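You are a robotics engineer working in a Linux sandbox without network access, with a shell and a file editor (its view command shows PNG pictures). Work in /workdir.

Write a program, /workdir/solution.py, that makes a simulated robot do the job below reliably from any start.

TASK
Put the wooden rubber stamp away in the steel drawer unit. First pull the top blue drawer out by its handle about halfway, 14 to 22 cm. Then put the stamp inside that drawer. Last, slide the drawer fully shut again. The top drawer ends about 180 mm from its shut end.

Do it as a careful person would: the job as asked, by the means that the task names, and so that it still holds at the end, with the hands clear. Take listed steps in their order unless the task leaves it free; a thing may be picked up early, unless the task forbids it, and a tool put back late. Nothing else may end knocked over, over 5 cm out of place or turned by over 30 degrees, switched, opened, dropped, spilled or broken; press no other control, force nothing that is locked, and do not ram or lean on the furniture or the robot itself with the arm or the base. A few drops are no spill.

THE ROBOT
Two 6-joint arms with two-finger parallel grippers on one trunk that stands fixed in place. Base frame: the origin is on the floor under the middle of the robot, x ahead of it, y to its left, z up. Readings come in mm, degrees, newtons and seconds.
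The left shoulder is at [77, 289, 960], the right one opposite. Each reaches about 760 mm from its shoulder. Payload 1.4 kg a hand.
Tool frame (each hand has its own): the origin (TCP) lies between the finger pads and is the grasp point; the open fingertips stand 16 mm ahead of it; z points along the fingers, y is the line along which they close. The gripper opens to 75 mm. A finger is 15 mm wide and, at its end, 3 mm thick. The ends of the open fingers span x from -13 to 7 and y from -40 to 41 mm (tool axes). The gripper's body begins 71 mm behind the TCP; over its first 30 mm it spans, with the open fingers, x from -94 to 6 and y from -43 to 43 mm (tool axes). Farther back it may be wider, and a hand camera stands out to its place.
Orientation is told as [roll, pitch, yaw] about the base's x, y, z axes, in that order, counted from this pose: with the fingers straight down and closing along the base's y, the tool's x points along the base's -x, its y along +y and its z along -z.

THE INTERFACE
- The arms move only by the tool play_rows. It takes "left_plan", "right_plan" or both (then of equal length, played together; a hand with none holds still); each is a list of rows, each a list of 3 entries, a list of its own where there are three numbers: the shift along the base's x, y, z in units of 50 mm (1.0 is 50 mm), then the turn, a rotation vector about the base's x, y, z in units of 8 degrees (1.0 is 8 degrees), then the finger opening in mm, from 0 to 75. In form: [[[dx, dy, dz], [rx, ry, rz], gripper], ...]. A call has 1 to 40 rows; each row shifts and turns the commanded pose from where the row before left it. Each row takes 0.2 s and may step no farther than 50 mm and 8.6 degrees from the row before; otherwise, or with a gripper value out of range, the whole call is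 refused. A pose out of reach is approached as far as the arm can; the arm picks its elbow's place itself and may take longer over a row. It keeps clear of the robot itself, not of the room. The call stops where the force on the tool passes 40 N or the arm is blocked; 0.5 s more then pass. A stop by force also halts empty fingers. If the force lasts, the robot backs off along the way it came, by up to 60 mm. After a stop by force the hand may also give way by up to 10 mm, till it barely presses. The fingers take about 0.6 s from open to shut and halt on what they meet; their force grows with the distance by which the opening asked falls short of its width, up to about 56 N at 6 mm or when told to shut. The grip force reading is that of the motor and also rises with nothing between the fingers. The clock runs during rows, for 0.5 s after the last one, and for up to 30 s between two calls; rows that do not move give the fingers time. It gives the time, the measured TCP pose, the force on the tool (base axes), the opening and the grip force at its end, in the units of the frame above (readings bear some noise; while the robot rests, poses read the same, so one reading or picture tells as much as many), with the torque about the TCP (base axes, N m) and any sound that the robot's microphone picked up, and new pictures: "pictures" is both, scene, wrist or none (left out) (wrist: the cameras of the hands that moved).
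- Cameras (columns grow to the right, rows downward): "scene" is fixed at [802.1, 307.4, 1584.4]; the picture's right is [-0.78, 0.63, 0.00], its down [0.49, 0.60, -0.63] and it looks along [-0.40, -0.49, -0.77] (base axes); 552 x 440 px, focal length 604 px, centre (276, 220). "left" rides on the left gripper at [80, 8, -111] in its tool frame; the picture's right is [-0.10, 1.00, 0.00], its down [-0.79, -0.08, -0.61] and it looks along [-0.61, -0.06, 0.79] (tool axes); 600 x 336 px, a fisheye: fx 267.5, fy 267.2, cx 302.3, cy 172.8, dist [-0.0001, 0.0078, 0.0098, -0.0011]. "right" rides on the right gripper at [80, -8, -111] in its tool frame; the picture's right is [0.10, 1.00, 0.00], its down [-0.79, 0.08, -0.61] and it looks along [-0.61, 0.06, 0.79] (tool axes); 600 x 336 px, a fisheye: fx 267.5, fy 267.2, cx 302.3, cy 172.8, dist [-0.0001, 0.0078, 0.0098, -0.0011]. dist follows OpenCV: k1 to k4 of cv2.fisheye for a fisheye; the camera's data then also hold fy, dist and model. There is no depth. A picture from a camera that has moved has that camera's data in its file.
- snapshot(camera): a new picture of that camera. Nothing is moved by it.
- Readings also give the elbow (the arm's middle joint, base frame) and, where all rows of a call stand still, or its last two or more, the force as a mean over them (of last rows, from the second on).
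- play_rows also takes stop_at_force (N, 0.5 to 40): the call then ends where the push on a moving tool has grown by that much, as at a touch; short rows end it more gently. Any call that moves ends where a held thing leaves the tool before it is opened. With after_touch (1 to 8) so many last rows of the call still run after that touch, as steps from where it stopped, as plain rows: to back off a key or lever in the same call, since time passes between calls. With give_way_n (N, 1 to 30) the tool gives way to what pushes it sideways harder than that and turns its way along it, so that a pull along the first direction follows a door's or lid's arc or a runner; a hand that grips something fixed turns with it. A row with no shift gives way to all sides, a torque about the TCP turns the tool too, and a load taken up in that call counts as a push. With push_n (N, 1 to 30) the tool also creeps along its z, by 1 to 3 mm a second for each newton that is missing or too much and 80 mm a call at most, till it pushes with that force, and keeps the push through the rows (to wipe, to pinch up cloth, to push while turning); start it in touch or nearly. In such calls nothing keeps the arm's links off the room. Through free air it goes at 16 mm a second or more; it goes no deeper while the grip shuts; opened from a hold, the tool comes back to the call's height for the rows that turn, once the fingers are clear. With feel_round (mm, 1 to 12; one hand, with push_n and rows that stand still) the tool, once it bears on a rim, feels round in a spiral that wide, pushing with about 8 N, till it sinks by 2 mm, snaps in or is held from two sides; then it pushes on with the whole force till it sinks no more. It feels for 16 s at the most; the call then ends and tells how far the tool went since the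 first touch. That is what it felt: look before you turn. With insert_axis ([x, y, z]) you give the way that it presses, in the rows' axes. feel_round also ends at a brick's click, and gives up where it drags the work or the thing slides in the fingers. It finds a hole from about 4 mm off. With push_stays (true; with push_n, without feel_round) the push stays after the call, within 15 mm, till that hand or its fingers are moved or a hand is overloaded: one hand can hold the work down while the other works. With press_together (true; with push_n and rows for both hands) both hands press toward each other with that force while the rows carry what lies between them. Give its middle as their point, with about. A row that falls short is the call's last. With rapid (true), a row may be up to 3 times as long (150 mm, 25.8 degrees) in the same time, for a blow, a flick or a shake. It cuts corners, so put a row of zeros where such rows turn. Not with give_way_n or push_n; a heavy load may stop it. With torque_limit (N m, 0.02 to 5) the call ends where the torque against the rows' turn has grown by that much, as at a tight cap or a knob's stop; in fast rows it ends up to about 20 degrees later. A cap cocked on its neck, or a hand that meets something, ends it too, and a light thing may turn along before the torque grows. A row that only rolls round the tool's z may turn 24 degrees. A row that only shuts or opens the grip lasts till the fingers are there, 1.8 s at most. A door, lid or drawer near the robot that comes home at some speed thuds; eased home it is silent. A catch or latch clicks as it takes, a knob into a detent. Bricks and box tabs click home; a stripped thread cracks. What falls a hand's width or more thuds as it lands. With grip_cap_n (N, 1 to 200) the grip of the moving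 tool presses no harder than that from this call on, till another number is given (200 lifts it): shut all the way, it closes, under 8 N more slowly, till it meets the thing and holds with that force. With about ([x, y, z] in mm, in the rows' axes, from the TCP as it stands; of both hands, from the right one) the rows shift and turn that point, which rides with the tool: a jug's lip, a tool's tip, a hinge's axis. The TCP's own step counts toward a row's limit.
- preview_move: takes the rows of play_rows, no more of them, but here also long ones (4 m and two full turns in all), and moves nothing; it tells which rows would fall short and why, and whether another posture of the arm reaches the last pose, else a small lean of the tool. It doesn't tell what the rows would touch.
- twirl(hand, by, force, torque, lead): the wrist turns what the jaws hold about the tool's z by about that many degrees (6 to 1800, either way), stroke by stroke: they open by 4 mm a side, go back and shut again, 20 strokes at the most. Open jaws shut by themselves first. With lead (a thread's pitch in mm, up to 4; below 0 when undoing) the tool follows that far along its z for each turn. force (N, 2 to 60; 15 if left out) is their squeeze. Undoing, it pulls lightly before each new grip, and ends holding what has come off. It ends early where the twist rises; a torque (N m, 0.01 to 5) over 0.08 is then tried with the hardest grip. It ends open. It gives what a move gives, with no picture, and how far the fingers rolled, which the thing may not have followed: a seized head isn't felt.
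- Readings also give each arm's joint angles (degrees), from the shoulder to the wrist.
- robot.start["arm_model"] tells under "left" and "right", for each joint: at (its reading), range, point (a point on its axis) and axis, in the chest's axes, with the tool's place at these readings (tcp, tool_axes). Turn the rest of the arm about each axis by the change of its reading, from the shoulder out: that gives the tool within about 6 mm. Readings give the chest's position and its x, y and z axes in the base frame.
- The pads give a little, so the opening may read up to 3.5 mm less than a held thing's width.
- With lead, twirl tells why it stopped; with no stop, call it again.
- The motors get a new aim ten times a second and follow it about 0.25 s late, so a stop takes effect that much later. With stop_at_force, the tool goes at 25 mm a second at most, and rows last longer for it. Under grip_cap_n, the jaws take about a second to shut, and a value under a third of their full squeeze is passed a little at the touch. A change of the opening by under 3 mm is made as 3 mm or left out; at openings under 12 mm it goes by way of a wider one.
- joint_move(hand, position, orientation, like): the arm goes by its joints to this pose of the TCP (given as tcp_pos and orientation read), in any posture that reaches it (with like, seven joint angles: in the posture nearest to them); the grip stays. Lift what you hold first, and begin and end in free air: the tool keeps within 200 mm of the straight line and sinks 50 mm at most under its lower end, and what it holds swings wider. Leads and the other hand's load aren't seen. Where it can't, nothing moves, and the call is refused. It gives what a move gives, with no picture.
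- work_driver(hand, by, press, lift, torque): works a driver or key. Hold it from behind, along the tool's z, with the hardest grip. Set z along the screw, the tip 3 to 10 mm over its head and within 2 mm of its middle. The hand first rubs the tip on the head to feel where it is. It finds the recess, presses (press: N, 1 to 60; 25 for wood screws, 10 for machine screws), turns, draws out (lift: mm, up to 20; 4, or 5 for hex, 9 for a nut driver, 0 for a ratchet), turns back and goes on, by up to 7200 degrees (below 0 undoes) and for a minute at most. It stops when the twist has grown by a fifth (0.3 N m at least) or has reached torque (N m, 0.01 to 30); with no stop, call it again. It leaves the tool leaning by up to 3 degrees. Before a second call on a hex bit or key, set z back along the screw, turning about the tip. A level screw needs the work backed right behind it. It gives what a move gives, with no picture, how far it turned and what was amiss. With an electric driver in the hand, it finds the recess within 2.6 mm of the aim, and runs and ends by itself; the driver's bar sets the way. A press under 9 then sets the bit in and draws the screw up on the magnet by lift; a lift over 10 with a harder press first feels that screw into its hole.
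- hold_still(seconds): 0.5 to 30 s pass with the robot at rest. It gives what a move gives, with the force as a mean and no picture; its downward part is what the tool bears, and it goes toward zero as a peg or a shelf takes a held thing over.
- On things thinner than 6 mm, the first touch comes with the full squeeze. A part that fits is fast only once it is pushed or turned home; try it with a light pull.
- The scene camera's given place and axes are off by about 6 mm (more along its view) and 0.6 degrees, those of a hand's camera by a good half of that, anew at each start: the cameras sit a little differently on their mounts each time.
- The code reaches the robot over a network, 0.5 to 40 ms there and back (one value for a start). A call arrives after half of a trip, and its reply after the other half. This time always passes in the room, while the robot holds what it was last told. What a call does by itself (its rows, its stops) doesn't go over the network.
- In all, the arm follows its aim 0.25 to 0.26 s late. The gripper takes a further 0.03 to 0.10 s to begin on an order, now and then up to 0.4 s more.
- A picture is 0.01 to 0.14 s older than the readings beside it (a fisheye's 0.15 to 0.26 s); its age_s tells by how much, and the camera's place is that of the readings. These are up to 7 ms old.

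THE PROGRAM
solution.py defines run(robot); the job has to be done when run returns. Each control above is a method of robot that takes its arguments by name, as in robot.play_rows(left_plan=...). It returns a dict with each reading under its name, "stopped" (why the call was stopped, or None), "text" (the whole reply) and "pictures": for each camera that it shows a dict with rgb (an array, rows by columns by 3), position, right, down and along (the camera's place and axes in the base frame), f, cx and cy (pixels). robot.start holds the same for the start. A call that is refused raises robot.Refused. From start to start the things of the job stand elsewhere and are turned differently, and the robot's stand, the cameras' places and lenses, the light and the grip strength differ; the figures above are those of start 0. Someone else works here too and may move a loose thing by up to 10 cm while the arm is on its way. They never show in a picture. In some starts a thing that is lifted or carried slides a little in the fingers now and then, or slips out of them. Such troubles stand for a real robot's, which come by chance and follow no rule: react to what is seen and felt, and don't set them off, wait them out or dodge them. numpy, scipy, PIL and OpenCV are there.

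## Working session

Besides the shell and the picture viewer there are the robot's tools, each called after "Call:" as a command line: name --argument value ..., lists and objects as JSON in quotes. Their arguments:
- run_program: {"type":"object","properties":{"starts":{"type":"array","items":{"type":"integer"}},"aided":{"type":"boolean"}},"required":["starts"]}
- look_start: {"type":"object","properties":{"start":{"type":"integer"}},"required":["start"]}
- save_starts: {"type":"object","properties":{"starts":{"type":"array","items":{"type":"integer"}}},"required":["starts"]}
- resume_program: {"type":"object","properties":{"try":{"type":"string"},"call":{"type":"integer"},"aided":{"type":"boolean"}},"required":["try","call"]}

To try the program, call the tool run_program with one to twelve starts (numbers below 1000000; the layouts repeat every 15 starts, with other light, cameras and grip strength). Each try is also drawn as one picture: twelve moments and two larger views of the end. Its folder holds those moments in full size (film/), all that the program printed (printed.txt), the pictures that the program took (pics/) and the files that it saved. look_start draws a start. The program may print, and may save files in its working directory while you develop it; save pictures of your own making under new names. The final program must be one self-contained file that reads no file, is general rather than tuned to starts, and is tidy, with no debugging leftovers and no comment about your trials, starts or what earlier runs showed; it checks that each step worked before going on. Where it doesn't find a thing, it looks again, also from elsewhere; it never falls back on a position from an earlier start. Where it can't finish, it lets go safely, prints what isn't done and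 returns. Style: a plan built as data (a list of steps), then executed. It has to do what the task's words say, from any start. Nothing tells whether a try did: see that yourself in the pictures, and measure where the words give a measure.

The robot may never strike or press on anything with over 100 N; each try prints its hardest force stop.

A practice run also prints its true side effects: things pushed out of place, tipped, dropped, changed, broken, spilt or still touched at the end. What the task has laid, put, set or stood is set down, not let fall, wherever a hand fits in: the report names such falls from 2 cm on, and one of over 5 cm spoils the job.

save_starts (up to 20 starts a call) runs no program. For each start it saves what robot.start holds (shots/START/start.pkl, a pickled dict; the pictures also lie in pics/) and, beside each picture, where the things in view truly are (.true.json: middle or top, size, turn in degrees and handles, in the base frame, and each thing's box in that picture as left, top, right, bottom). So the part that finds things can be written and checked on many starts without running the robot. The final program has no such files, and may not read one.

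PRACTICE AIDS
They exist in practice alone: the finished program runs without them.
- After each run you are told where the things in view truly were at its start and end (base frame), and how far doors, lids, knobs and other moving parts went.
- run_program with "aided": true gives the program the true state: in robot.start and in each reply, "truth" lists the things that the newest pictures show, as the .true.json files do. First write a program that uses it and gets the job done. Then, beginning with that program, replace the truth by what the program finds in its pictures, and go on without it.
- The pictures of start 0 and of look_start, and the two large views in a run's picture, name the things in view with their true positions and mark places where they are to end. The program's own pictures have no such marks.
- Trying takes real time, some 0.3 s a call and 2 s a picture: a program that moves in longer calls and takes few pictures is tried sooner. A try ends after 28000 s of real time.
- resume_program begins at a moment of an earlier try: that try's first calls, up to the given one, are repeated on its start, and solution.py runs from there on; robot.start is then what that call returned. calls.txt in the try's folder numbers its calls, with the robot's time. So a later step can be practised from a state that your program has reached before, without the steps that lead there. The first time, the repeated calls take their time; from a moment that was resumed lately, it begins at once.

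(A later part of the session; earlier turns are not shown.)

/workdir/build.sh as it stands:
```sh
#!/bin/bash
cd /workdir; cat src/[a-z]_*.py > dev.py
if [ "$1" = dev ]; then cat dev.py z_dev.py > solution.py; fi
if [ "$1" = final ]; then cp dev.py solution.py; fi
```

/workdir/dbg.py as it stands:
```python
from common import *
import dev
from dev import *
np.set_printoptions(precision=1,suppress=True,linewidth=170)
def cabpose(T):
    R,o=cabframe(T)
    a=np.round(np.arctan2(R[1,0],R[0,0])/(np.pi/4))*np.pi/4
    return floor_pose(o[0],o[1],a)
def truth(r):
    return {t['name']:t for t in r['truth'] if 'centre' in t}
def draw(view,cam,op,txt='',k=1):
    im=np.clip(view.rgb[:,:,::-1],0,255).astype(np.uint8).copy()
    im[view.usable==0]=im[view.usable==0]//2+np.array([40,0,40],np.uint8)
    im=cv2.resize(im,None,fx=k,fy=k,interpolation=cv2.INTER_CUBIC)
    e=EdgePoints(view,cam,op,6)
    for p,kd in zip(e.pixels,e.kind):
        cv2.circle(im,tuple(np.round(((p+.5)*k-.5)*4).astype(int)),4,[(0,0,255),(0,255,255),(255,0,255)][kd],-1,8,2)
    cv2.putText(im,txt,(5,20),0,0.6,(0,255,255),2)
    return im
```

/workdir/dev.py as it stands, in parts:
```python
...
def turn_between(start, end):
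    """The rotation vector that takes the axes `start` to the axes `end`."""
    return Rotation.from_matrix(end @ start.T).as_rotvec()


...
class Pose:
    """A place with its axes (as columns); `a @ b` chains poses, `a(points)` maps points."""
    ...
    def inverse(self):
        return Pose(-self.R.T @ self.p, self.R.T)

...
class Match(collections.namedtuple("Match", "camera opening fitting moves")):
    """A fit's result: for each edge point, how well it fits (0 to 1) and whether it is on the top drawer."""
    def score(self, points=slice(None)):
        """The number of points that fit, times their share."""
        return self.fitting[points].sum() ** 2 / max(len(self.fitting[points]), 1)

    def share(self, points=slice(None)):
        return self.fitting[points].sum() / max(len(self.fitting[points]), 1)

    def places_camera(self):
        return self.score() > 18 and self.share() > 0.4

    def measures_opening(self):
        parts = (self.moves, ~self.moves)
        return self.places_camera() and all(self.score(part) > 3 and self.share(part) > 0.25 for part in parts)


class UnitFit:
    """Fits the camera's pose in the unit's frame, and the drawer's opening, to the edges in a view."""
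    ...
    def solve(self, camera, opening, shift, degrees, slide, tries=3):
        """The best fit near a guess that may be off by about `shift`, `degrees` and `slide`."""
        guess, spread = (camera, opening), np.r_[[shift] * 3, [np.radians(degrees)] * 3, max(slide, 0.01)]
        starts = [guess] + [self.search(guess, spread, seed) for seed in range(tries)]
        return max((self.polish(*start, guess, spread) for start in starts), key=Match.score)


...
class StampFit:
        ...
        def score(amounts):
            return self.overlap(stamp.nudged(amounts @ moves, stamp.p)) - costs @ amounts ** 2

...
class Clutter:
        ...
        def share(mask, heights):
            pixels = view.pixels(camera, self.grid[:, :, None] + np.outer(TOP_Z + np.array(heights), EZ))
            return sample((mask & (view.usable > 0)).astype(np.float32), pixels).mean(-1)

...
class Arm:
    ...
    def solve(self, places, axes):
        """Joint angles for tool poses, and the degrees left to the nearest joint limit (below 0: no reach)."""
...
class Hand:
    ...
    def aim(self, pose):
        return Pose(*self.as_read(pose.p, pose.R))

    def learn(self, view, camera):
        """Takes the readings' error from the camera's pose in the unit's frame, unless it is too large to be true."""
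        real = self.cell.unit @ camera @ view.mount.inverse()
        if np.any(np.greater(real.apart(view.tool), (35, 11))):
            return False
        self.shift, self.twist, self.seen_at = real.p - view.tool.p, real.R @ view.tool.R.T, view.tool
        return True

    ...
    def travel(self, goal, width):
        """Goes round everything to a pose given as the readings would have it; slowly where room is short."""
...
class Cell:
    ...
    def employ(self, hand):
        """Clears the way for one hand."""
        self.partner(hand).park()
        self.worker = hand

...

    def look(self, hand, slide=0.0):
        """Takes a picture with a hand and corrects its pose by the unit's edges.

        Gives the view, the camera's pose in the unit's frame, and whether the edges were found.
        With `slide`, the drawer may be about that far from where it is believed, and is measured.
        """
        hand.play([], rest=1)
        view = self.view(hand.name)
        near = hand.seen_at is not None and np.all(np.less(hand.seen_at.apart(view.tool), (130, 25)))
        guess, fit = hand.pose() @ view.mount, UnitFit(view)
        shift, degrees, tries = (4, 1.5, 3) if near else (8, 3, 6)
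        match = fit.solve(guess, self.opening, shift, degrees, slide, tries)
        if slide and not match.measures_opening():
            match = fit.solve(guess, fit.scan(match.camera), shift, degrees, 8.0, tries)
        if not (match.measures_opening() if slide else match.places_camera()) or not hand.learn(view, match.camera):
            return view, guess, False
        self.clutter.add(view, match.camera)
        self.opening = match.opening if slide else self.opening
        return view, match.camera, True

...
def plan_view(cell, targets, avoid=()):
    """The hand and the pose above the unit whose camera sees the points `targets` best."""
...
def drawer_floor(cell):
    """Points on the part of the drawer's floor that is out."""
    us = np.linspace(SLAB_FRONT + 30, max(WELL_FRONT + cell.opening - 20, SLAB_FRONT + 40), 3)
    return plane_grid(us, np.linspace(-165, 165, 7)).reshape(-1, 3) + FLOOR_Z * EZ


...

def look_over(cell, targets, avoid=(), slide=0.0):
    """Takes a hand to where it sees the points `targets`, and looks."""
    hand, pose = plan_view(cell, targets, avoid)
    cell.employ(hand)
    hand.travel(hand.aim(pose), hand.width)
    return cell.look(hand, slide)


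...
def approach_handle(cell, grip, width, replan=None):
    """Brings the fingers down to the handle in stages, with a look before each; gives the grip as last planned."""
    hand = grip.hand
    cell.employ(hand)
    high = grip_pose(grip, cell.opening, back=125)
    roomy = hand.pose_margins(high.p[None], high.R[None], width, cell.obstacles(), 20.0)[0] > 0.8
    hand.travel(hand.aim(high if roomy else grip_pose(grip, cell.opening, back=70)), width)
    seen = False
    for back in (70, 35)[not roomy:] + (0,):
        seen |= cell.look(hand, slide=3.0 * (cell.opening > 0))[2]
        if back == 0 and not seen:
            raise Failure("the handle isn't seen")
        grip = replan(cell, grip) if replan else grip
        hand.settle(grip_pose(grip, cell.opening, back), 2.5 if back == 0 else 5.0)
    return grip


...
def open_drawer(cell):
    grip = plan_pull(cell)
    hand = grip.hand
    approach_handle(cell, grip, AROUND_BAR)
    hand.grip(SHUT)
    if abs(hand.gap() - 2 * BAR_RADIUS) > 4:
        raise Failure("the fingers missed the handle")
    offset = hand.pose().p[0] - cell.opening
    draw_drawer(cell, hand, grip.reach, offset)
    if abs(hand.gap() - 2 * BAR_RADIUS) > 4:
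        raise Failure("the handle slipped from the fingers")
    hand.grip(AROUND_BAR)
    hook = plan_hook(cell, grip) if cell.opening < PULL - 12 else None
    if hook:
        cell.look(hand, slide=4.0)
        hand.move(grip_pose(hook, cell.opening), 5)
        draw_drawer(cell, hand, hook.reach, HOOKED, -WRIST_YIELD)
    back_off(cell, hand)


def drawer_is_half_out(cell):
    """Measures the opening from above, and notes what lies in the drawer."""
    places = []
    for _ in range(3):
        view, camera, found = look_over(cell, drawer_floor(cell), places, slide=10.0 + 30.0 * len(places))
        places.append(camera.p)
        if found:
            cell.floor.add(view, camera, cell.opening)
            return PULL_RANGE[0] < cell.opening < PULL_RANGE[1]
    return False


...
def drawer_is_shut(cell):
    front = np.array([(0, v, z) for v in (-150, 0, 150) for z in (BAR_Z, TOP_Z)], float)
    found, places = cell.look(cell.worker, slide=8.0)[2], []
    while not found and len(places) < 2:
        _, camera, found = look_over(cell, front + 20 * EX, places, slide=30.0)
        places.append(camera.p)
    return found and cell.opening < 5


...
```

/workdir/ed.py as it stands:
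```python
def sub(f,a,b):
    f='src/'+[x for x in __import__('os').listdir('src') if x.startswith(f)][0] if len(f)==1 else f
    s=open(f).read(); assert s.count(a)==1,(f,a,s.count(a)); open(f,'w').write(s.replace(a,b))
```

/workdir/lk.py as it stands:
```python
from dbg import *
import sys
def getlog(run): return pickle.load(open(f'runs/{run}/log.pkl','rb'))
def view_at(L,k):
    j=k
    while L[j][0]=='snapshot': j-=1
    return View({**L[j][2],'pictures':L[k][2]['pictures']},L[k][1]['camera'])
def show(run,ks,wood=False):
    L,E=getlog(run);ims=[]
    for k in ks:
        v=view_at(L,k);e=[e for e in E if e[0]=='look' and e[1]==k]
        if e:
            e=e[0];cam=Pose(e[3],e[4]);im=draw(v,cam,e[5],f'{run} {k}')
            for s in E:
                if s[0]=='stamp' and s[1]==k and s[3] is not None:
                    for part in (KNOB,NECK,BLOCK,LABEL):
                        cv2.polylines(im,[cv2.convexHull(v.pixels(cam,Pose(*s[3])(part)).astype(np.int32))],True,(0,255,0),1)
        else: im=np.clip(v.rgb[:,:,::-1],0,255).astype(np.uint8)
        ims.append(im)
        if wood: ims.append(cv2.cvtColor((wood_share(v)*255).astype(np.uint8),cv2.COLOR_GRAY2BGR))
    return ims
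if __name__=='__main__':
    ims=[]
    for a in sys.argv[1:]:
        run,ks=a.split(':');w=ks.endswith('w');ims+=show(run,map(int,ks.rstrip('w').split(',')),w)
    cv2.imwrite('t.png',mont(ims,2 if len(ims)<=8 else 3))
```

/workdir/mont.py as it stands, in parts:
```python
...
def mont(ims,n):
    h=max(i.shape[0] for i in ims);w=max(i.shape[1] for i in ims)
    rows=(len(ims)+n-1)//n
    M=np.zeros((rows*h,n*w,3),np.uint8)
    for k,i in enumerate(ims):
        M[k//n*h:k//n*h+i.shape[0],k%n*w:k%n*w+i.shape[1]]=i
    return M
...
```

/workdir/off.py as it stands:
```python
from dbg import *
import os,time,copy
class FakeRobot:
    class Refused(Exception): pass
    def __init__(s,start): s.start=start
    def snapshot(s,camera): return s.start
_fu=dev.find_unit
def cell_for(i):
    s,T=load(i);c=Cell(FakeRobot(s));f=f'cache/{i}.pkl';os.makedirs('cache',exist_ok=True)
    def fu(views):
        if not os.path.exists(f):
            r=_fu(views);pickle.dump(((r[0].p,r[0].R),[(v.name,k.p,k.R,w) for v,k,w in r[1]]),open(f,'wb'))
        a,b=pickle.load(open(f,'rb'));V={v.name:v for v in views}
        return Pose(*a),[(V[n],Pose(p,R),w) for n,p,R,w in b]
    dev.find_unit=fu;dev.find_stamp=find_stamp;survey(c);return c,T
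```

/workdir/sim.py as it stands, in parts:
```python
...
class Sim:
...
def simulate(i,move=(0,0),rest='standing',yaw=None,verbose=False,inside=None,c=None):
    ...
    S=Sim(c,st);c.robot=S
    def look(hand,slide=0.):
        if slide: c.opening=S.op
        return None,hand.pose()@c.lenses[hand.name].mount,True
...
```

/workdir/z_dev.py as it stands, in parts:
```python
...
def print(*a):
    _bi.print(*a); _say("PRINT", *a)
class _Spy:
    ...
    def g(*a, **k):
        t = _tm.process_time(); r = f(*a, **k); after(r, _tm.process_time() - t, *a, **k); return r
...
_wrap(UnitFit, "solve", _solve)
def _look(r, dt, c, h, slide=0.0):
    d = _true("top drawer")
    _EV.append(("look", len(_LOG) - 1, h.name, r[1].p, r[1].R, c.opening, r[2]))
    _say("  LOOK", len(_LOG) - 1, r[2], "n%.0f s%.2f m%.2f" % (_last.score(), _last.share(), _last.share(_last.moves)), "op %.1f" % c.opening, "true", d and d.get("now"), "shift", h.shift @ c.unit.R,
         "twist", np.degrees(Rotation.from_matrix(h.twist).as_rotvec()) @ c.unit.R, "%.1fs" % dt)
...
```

View /workdir/t.png

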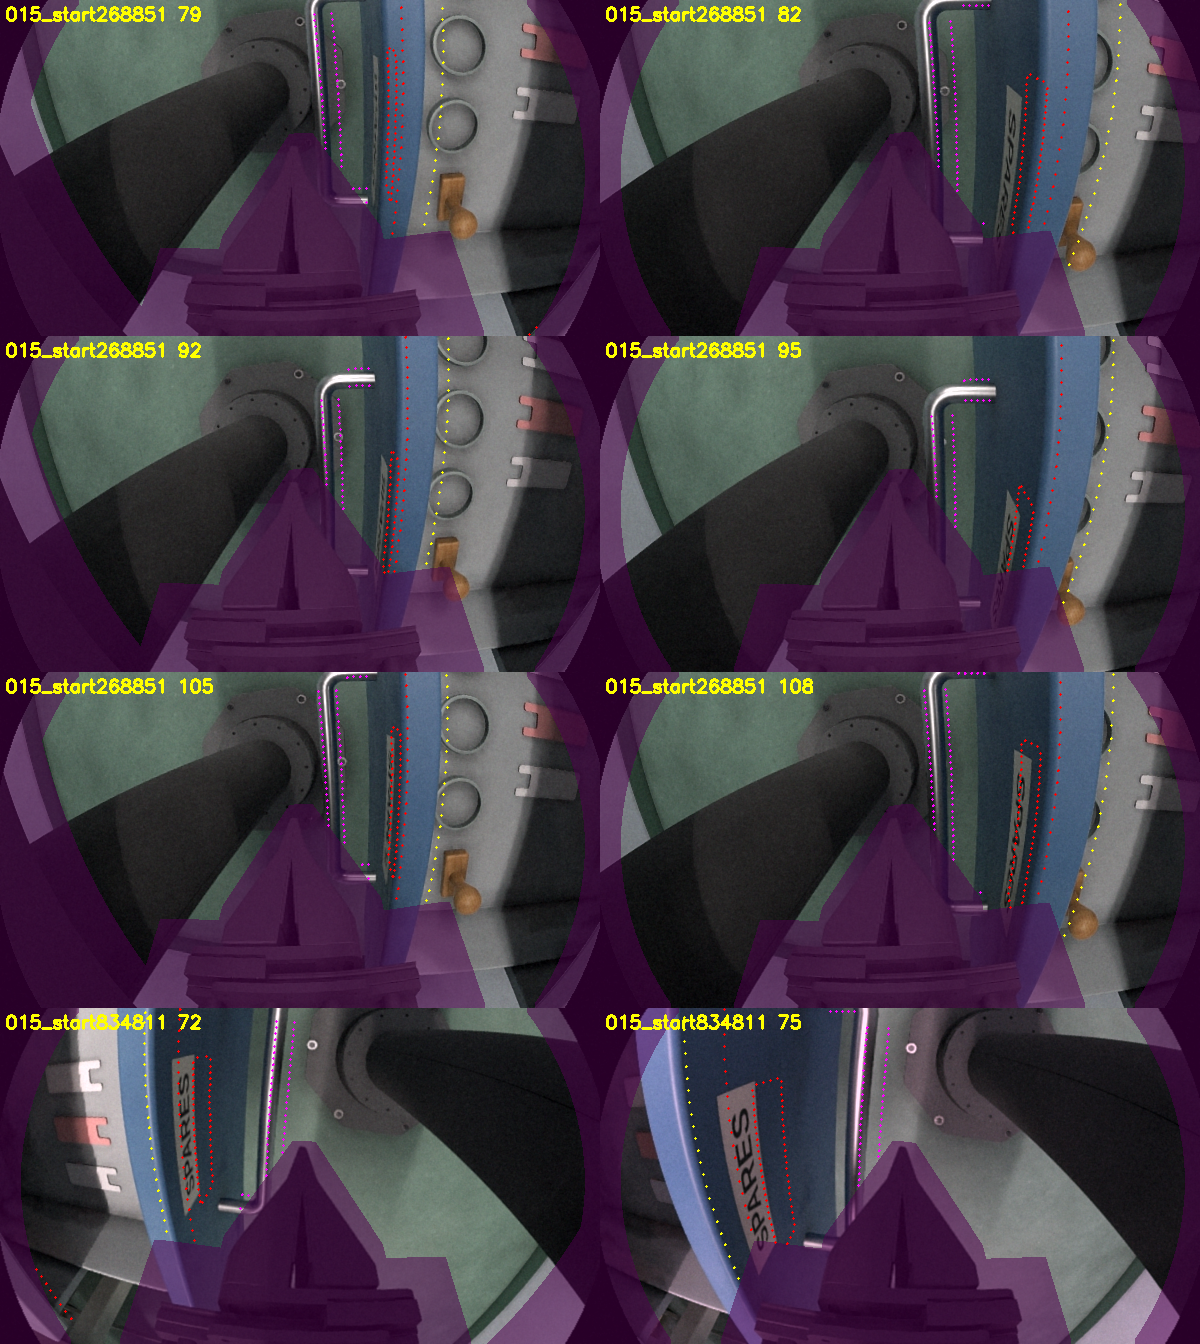

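```bash
cd /workdir && export OMP_NUM_THREADS=1; python - <<'E'
from ed import sub
sub('c','''    def measures_opening(self):
        parts = (self.moves, ~self.moves)
        return self.places_camera() and all(self.score(part) > 3 and self.share(part) > 0.25 for part in parts)
''','''    def _shows(self, points):
        return self.score(points) > 3 and self.share(points) > 0.25

    def shows_drawer(self):
        return self.places_camera() and self._shows(self.moves)

    def measures_opening(self):
        return self.shows_drawer() and self._shows(~self.moves)
''')
sub('i','''    def look(self, hand, slide=0.0):
        """Takes a picture with a hand and corrects its pose by the unit's edges.

        Gives the view, the camera's pose in the unit's frame, and whether the edges were found.
        With `slide`, the drawer may be about that far from where it is believed, and is measured.
        """''','''    def look(self, hand, slide=0.0, enough=Match.places_camera):
        """Takes a picture with a hand and corrects its pose by the unit's edges.

        Gives the view, the camera's pose in the unit's frame, and whether the match was `enough`.
        With `slide`, the drawer may be about that far from where it is believed.
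        """''')
sub('i','''        if slide and not match.measures_opening():
''','''        if slide and not enough(match):
''')
sub('i','''        if not (match.measures_opening() if slide else match.places_camera()) or not hand.learn(view, match.camera):
''','''        if not enough(match) or not hand.learn(view, match.camera):
''')
sub('k','''def look_over(cell, targets, avoid=(), slide=0.0):
    """Takes a hand to where it sees the points `targets`, and looks."""
    hand, pose = plan_view(cell, targets, avoid)
    cell.employ(hand)
    hand.travel(hand.aim(pose), hand.width)
    return cell.look(hand, slide)
''','''def look_over(cell, targets, avoid, **options):
    """Takes a hand to where it sees the points `targets`, away from the places `avoid`, and looks."""
    hand, pose = plan_view(cell, targets, avoid)
    cell.employ(hand)
    hand.travel(hand.aim(pose), hand.width)
    return cell.look(hand, **options)
''')
sub('k','cell.look(hand, slide=3.0 * (cell.opening > 0))[2]','cell.look(hand, 3.0 * (cell.opening > 0), Match.shows_drawer)[2]')
sub('k','cell.look(hand, slide=4.0)','cell.look(hand, 4.0, Match.shows_drawer)')
sub('k','''look_over(cell, drawer_floor(cell), places, slide=10.0 + 30.0 * len(places))''','''look_over(cell, drawer_floor(cell), places,
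                                        slide=10.0 + 30.0 * len(places), enough=Match.measures_opening)''')
sub('k','cell.look(cell.worker, slide=8.0)[2]','cell.look(cell.worker, 8.0, Match.measures_opening)[2]')
sub('k','places, slide=30.0)','places, slide=30.0, enough=Match.measures_opening)')
sub('z_dev.py','def _look(r, dt, c, h, slide=0.0):','def _look(r, dt, c, h, *a, **k):')
sub('sim.py','def look(hand,slide=0.):','def look(hand,slide=0.,enough=None):')
E
./build.sh dev; cat > q24.py <<'E'
from lk import *
import sys,time
ims=[]
for a in sys.argv[1:]:
    run,ks=a.split(':');L,E=getlog(run)
    for k in map(int,ks.split(',')):
        v=view_at(L,k);e=[e for e in E if e[0]=='look' and e[1]==k][0];g=Pose(e[3],e[4]);t=time.process_time()
        m=UnitFit(v).solve(g,e[5],8,3,3.,6);d=(m.camera@v.mount.inverse()).p-(g@v.mount.inverse()).p
        print(run,k,m.shows_drawer(),m.measures_opening(),'%.0f %.2f'%(m.score(),m.share()),'op %.1f -> %.1f'%(e[5],m.opening),d,np.degrees(turn_between(g.R,m.camera.R)),'%.1fs'%(time.process_time()-t));ims.append(draw(v,m.camera,m.opening,f'{run} {k}'))
cv2.imwrite('t.png',mont(ims,2))
E
python q24.py 015_start268851:79,82,92,95,105,108,112 015_start834811:72,75,92; grep "LOOK.*False" runs/015*/trace.txt | cut -c1-110
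```

```text
015_start268851 79 True False 65 0.66 op 165.4 -> 166.2 [-7.  -2.9  1.8] [-0.2  2.1  0.9] 1.5s
015_start268851 82 True False 71 0.72 op 165.4 -> 166.7 [-9.1 -3.5 -2.8] [1.  0.5 0.2] 1.5s
015_start268851 92 True False 63 0.70 op 166.6 -> 167.0 [-4.2  0.8 -0.2] [-0.   3.1  0.7] 1.5s
015_start268851 95 True False 54 0.72 op 166.6 -> 167.4 [-6.1 -1.7 -3.4] [-0.2  1.7  0.3] 1.0s
015_start268851 105 True False 76 0.71 op 165.0 -> 165.2 [-2.2 -3.5  0.2] [-0.7  2.2  0.7] 1.0s
015_start268851 108 True False 69 0.69 op 165.0 -> 165.5 [-3.7 -3.7 -1.5] [0.1 1.  0.1] 1.0s
015_start268851 112 True False 79 0.76 op 165.0 -> 165.3 [-2.1 -2.6 -1.3] [-0.6  1.8  0.3] 1.1s
015_start834811 72 True False 72 0.68 op 187.3 -> 187.0 [  3.8  -0.1 -14.6] [-1.   1.5  0.6] 1.1s
015_start834811 75 True False 81 0.72 op 187.3 -> 186.8 [  3.5  -0.4 -16.1] [-2.1  1.4  1. ] 1.1s
015_start834811 92 True False 62 0.65 op 184.1 -> 184.2 [-0.1  1.1  0.2] [-0.4  1.5 -0.1] 1.2s
runs/015_start268851/trace.txt:  LOOK 36 False n16 s0.45 m0.00 op 165.4 true None shift [  6.6 -10.1  -3.1] tw
runs/015_start268851/trace.txt:  LOOK 39 False n11 s0.36 m0.00 op 165.4 true None shift [  6.6 -10.1  -3.1] tw
runs/015_start268851/trace.txt:  LOOK 42 False n10 s0.36 m0.00 op 165.4 true None shift [  6.6 -10.1  -3.1] tw
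runs/015_start268851/trace.txt:  LOOK 50 False n11 s0.38 m0.00 op 165.4 true None shift [  6.6 -10.1  -3.1] tw
runs/015_start268851/trace.txt:  LOOK 57 False n18 s0.41 m0.63 op 165.4 true None shift [ 9.6 -8.1  3.4] twist
runs/015_start268851/trace.txt:  LOOK 60 False n12 s0.92 m0.79 op 165.4 true None shift [ 9.6 -8.1  3.4] twist
runs/015_start268851/trace.txt:  LOOK 72 False n18 s0.43 m0.77 op 165.4 true None shift [ 9.6 -8.1  3.4] twist
runs/015_start268851/trace.txt:  LOOK 79 False n19 s0.29 m0.33 op 165.4 true None shift [ 6.8 -8.   0.9] twist
runs/015_start268851/trace.txt:  LOOK 82 False n73 s0.73 m0.73 op 165.4 true None shift [ 6.8 -8.   0.9] twist
runs/015_start268851/trace.txt:  LOOK 86 False n73 s0.73 m0.73 op 165.4 true None shift [ 6.8 -8.   0.9] twist
runs/015_start268851/trace.txt:  LOOK 92 False n64 s0.72 m0.75 op 166.6 true None shift [  4.5 -10.2   1.5] tw
runs/015_start268851/trace.txt:  LOOK 95 False n54 s0.73 m0.73 op 166.6 true None shift [  4.5 -10.2   1.5] tw
runs/015_start268851/trace.txt:  LOOK 99 False n62 s0.76 m0.76 op 166.6 true None shift [  4.5 -10.2   1.5] tw
runs/015_start268851/trace.txt:  LOOK 105 False n76 s0.71 m0.74 op 165.0 true None shift [ 0.8 -7.9 -0.6] twis
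runs/015_start268851/trace.txt:  LOOK 108 False n24 s0.34 m0.37 op 165.0 true None shift [ 0.8 -7.9 -0.6] twis
runs/015_start268851/trace.txt:  LOOK 112 False n12 s0.25 m0.23 op 165.0 true None shift [ 0.8 -7.9 -0.6] twis
runs/015_start556787/trace.txt:  LOOK 28 False n11 s0.35 m0.00 op 186.1 true None shift [0. 0. 0.] twist [0. 0
runs/015_start556787/trace.txt:  LOOK 31 False n10 s0.35 m0.00 op 186.1 true None shift [0. 0. 0.] twist [0. 0
runs/015_start556787/trace.txt:  LOOK 34 False n10 s0.37 m0.00 op 186.1 true None shift [0. 0. 0.] twist [0. 0
runs/015_start556787/trace.txt:  LOOK 41 False n10 s0.36 m0.00 op 186.1 true None shift [0. 0. 0.] twist [0. 0
runs/015_start654156/trace.txt:  LOOK 77 False n40 s0.62 m0.62 op 161.6 true None shift [-6.7 10.1  5.4] twist
runs/015_start724994/trace.txt:  LOOK 43 False n15 s0.43 m0.00 op 186.8 true None shift [-6.5 -5.  14.4] twist
runs/015_start778821/trace.txt:  LOOK 74 False n62 s0.64 m0.71 op 162.4 true None shift [ 3.7  8.2 -0.6] twist
runs/015_start778821/trace.txt:  LOOK 77 False n45 s0.66 m0.66 op 162.4 true None shift [ 3.7  8.2 -0.6] twist
runs/015_start778821/trace.txt:  LOOK 81 False n52 s0.70 m0.70 op 162.4 true None shift [ 3.7  8.2 -0.6] twist
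runs/015_start778821/trace.txt:  LOOK 88 False n80 s0.73 m0.73 op 163.5 true None shift [15.6  1.2 -5.9] twist
runs/015_start778821/trace.txt:  LOOK 91 False n72 s0.71 m0.71 op 163.5 true None shift [15.6  1.2 -5.9] twist
runs/015_start778821/trace.txt:  LOOK 95 False n77 s0.73 m0.73 op 163.5 true None shift [15.6  1.2 -5.9] twist
runs/015_start778821/trace.txt:  LOOK 107 False n50 s0.60 m0.60 op 160.2 true None shift [ 8.8 -2.2 -6.9] twis
runs/015_start834811/trace.txt:  LOOK 72 False n71 s0.68 m0.68 op 187.3 true None shift [  4.1 -12.8   4.5] tw
runs/015_start834811/trace.txt:  LOOK 75 False n81 s0.72 m0.72 op 187.3 true None shift [  4.1 -12.8   4.5] tw
runs/015_start834811/trace.txt:  LOOK 79 False n64 s0.64 m0.64 op 187.3 true None shift [  4.1 -12.8   4.5] tw
runs/015_start834811/trace.txt:  LOOK 92 False n61 s0.64 m0.64 op 184.1 true None shift [  6.2 -13.3 -10.5] tw
```

View /workdir/t.png

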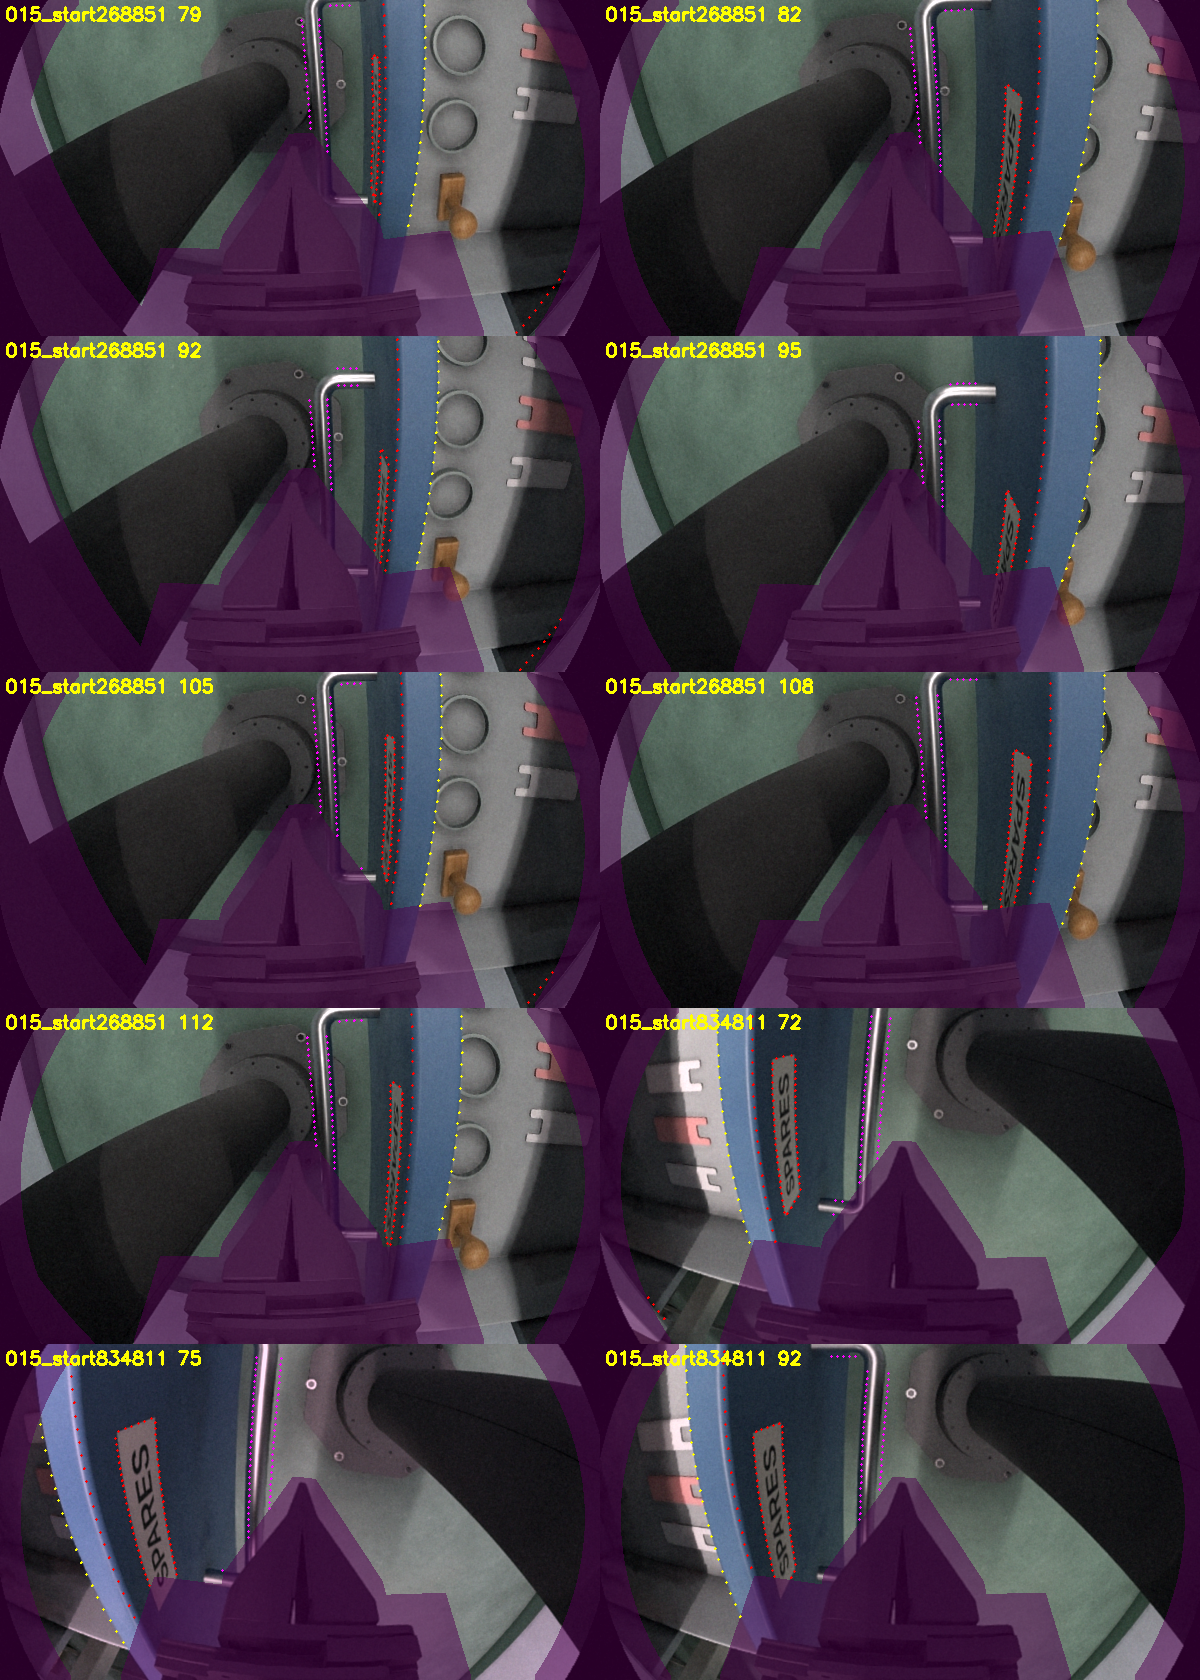

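```bash
cd /workdir && export OMP_NUM_THREADS=1; sed -n '/plan_pick/,/plan_push/p' runs/015_start556787/trace.txt | cut -c1-175; python lk.py 015_start556787:28,31,34,41 015_start268851:36,42,57,60
```

```text
  plan_pick ['left', ('z', [-0.44, 0.48, -0.76], 'x', [0.38, -0.66, -0.64])] 0.9s
  route 0.0s
25 r t59.5 at [ 381.3  208.8 1030.5] lag [-1.2  2.5 -2.8] 0.5d F [-2.3  5.5  3.4] w 33.8 op None  
  route 0.0s
26 l t63.3 at [-264.1  -57.1  862.6] lag [ 0.1 -1.7  4.6] 0.4d F [ 1.6 -3.7  1.5] w 66.0 op None  
27 l t64.0 at [-264.1  -57.1  862.6] lag [ 0.1 -1.7  4.6] 0.4d F [ 1.8 -2.8  0.9] w 66.0 op None  
  LOOK 28 False n11 s0.35 m0.00 op 186.1 true None shift [0. 0. 0.] twist [0. 0. 0.] 1.2s
  STAMP left (array([-283.8,  -32. ,  780.1]), 'standing', False, 0.89, 1.0) true None 0.3s
29 l t67.1 at [-268.6  -48.7  823.6] lag [ 0.6 -1.5  3.6] 0.4d F [ 2.3 -4.4  1.3] w 66.0 op None  
30 l t67.8 at [-268.5  -48.7  823.7] lag [ 0.7 -1.4  3.7] 0.4d F [ 0.9 -3.5  1.2] w 66.0 op None  
  LOOK 31 False n10 s0.35 m0.00 op 186.1 true None shift [0. 0. 0.] twist [0. 0. 0.] 1.2s
  STAMP left (array([-283.8,  -30.5,  780.6]), 'standing', False, 0.86, 1.0) true None 0.6s
32 l t71.1 at [-282.9  -30.9  797.2] lag [ 2.7 -2.3  3. ] 0.5d F [ 3.4 -4.8  1.4] w 66.0 op None  
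33 l t71.8 at [-283.   -30.9  797.3] lag [ 2.6 -2.2  3.1] 0.5d F [ 2.1 -4.7  1. ] w 66.0 op None  
  LOOK 34 False n10 s0.37 m0.00 op 186.1 true None shift [0. 0. 0.] twist [0. 0. 0.] 0.9s
  FOLLOW [-288.7  -29.1  777.5] ov 0.90 in tool [-4.6  2.7 -0.3] tilt 2.2 true None 0.1s
35 l t73.6 at [-286.7  -26.5  796.3] lag [2.8 0.8 4. ] 0.6d F [ 3.  -4.1  1.3] w 66.0 op None  
36 l t74.3 at [-288.4  -27.6  796.2] lag [2.  1.7 4.9] 0.5d F [ 3.7 -3.2  2.7] w 66.0 op None  
37 l t75.6 at [-288.6  -27.8  796.3] lag [1.7 1.6 5. ] 0.4d F [ 2.3 -2.4  0.8] w 29.4 op None  
38 l t77.1 at [-285.2  -33.7  811.7] lag [  5.2  -4.4 -15.3] 1.8d F [ 0.5  0.6 -2.9] w 29.4 op None  
39 l t78.0 at [-286.4  -28.9  827.1] lag [  5.7  -4.  -15. ] 1.8d F [-2.1  3.3 -3.3] w 29.4 op None  
40 l t78.8 at [-287.   -29.4  826.8] lag [  5.   -4.5 -15.3] 1.8d F [-0.1  0.1 -2.6] w 29.4 op None  
  LOOK 41 False n10 s0.36 m0.00 op 186.1 true None shift [0. 0. 0.] twist [0. 0. 0.] 1.0s
  FOLLOW [-284.8  -29.4  807.1] ov 0.93 in tool [-1.7 -2.7 -3.8] tilt 1.5 true None 0.1s
  plan_set_down [(array([ 44.9, 130.1, 603.8]), 'z', [0.03, 0.66, -0.75], 'x', [-0.19, -0.74, -0.65]), 1.14, 1.32] 0.3s
  plan_carry 30 0.1s
42 l t85.5 at [ 42.7 128.7 835.6] lag [-2.3 -1.4  2.8] 0.6d F [-0.8 -9.5 -0.4] w 29.4 op None  
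43 l t86.2 at [ 42.7 128.7 835.7] lag [-2.2 -1.3  2.9] 0.6d F [ 0.4 -7.1 -0.5] w 29.4 op None  
  LOOK 44 True n40 s0.72 m0.93 op 186.1 true None shift [-1.1  4.7  4.4] twist [1.  0.4 1. ] 1.0s
  FOLLOW [ 44.4 132.4 820.4] ov 0.94 in tool [-2.1 -2.8 -3.2] tilt 0.4 true None 0.0s
45 l t89.5 at [ 47.1 131.2 757.2] lag [ 0.  -0.2  6.3] 0.7d F [ 0.8 -0.5  2.1] w 29.4 op None  
46 l t90.3 at [ 46.8 131.2 757.3] lag [-0.3 -0.2  6.4] 0.6d F [-0.1 -1.6  0.8] w 29.4 op None  
  LOOK 47 True n49 s0.73 m0.89 op 186.1 true None shift [-4.1  7.1  2.1] twist [ 0.4 -0.2  0.3] 0.6s
  FOLLOW [ 47.3 132.5 734.7] ov 0.94 in tool [-2.5 -2.8 -2.1] tilt 1.4 true None 0.0s
48 l t92.9 at [ 45.1 125.3 677.2] lag [-0.1 -5.  -0.2] 1.0d F [-1.2 -7.1  2.1] w 29.4 op None  
49 l t93.6 at [ 45.7 133.8 685.5] lag [ 0.6 -0.4  2.8] 0.4d F [ 0.2 -5.3  0.5] w 29.4 op None  
50 l t94.3 at [ 45.8 133.7 685.2] lag [ 0.7 -0.5  2.5] 0.4d F [-1.1 -7.8  2.1] w 29.4 op None  
  LOOK 51 True n20 s0.92 m0.89 op 186.1 true None shift [-4.2  7.2  0.3] twist [0.5 0.1 0.4] 0.4s
  FOLLOW [ 48.6 133.2 663.1] ov 0.93 in tool [-2.5 -2.8 -2.1] tilt 0.7 true None 0.0s
52 l t96.4 at [ 45.5 126.9 627. ] lag [ 1.2 -3.6  0.7] 0.6d F [ -0.2 -10.    5.9] w 29.4 op None  
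53 l t97.2 at [ 45.4 125.6 620.7] lag [ 1.2 -5.   0.5] 0.6d F [-1.1 -7.9  3.7] w 29.4 op None  
54 l t98.3 at [ 45.5 128.7 618.5] lag [ 1.3 -1.9  2.3] 0.2d F [-0.5 -7.4  2.5] w 29.4 op None  
55 l t99.4 at [ 46.4 128.1 614.4] lag [ 2.1 -2.4  2.2] 0.3d F [ -1.  -12.2   5.3] w 29.4 op None  
56 l t100.5 at [ 45.9 128.4 610.5] lag [ 1.7 -2.1  2.3] 0.2d F [ 0.4 -7.3  3.6] w 29.4 op None  
57 l t101.6 at [ 45.9 129.3 606.8] lag [ 1.7 -1.2  2.6] 0.1d F [ 0.  -7.2  4.1] w 29.4 op None  
58 l t102.8 at [ 45.3 130.9 603.5] lag [1.1 0.3 3.3] 0.1d F [-0.5 -7.7  3.2] w 29.4 op None  
59 l t104.0 at [ 46.2 132.2 601.3] lag [2.  1.7 5.1] 0.3d F [ -0.7 -13.3   8.1] w 29.4 op None  
60 l t104.7 at [ 46.6 133.4 602.1] lag [0.4 1.2 0.8] 0.3d F [ 0.6  6.8 -2.6] w 29.4 op None  
61 l t106.7 at [ 45.7 133.6 602.1] lag [-0.5  1.3  0.8] 0.3d F [0.4 0.1 0. ] w 50.3 op None  
62 l t110.2 at [ 44.  127.5 791.8] lag [ -1.7  -6.1 -13.2] 1.4d F [-0.8 -4.2 -2.4] w 50.3 op None  
63 l t110.9 at [ 44.5 127.6 792.1] lag [ -1.3  -5.9 -12.9] 1.4d F [ 0.8 -0.4 -1.7] w 50.3 op None  
  LOOK 64 True n46 s0.73 m0.93 op 186.1 true None shift [-3.1  8.   2. ] twist [ 0.2 -0.3  0.2] 0.9s
  STAMP left None true None 0.0s
  STAMP scene None true None 0.0s
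  plan_view ['left', (array([ 33.5,  14.9, 840. ]), 'z', [0.04, 0.25, -0.97], 'x', [-0.17, -0.95, -0.26])] 0.0s
  route 0.0s
66 l t114.0 at [ 35.9  12.9 832.5] lag [ 2.4 -2.  -7.5] 0.8d F [ 0.1 11.7 -0.5] w 50.3 op None  
67 l t114.7 at [ 35.9  12.8 832.5] lag [ 2.3 -2.1 -7.5] 0.8d F [ 0.6  7.4 -0.1] w 50.3 op None  
  LOOK 68 True n57 s0.74 m0.95 op 186.1 true None shift [2.1 6.9 0.1] twist [0.8 0.2 0.4] 1.7s
  STAMP left (array([ 49. , 133.2, 583.4]), 'standing', True, 0.91, 1.0) true None 0.4s
  plan_push ['left', -1.0, 14.0, -20.0, 0.0, 19.0, 0.0] 1.7s
```

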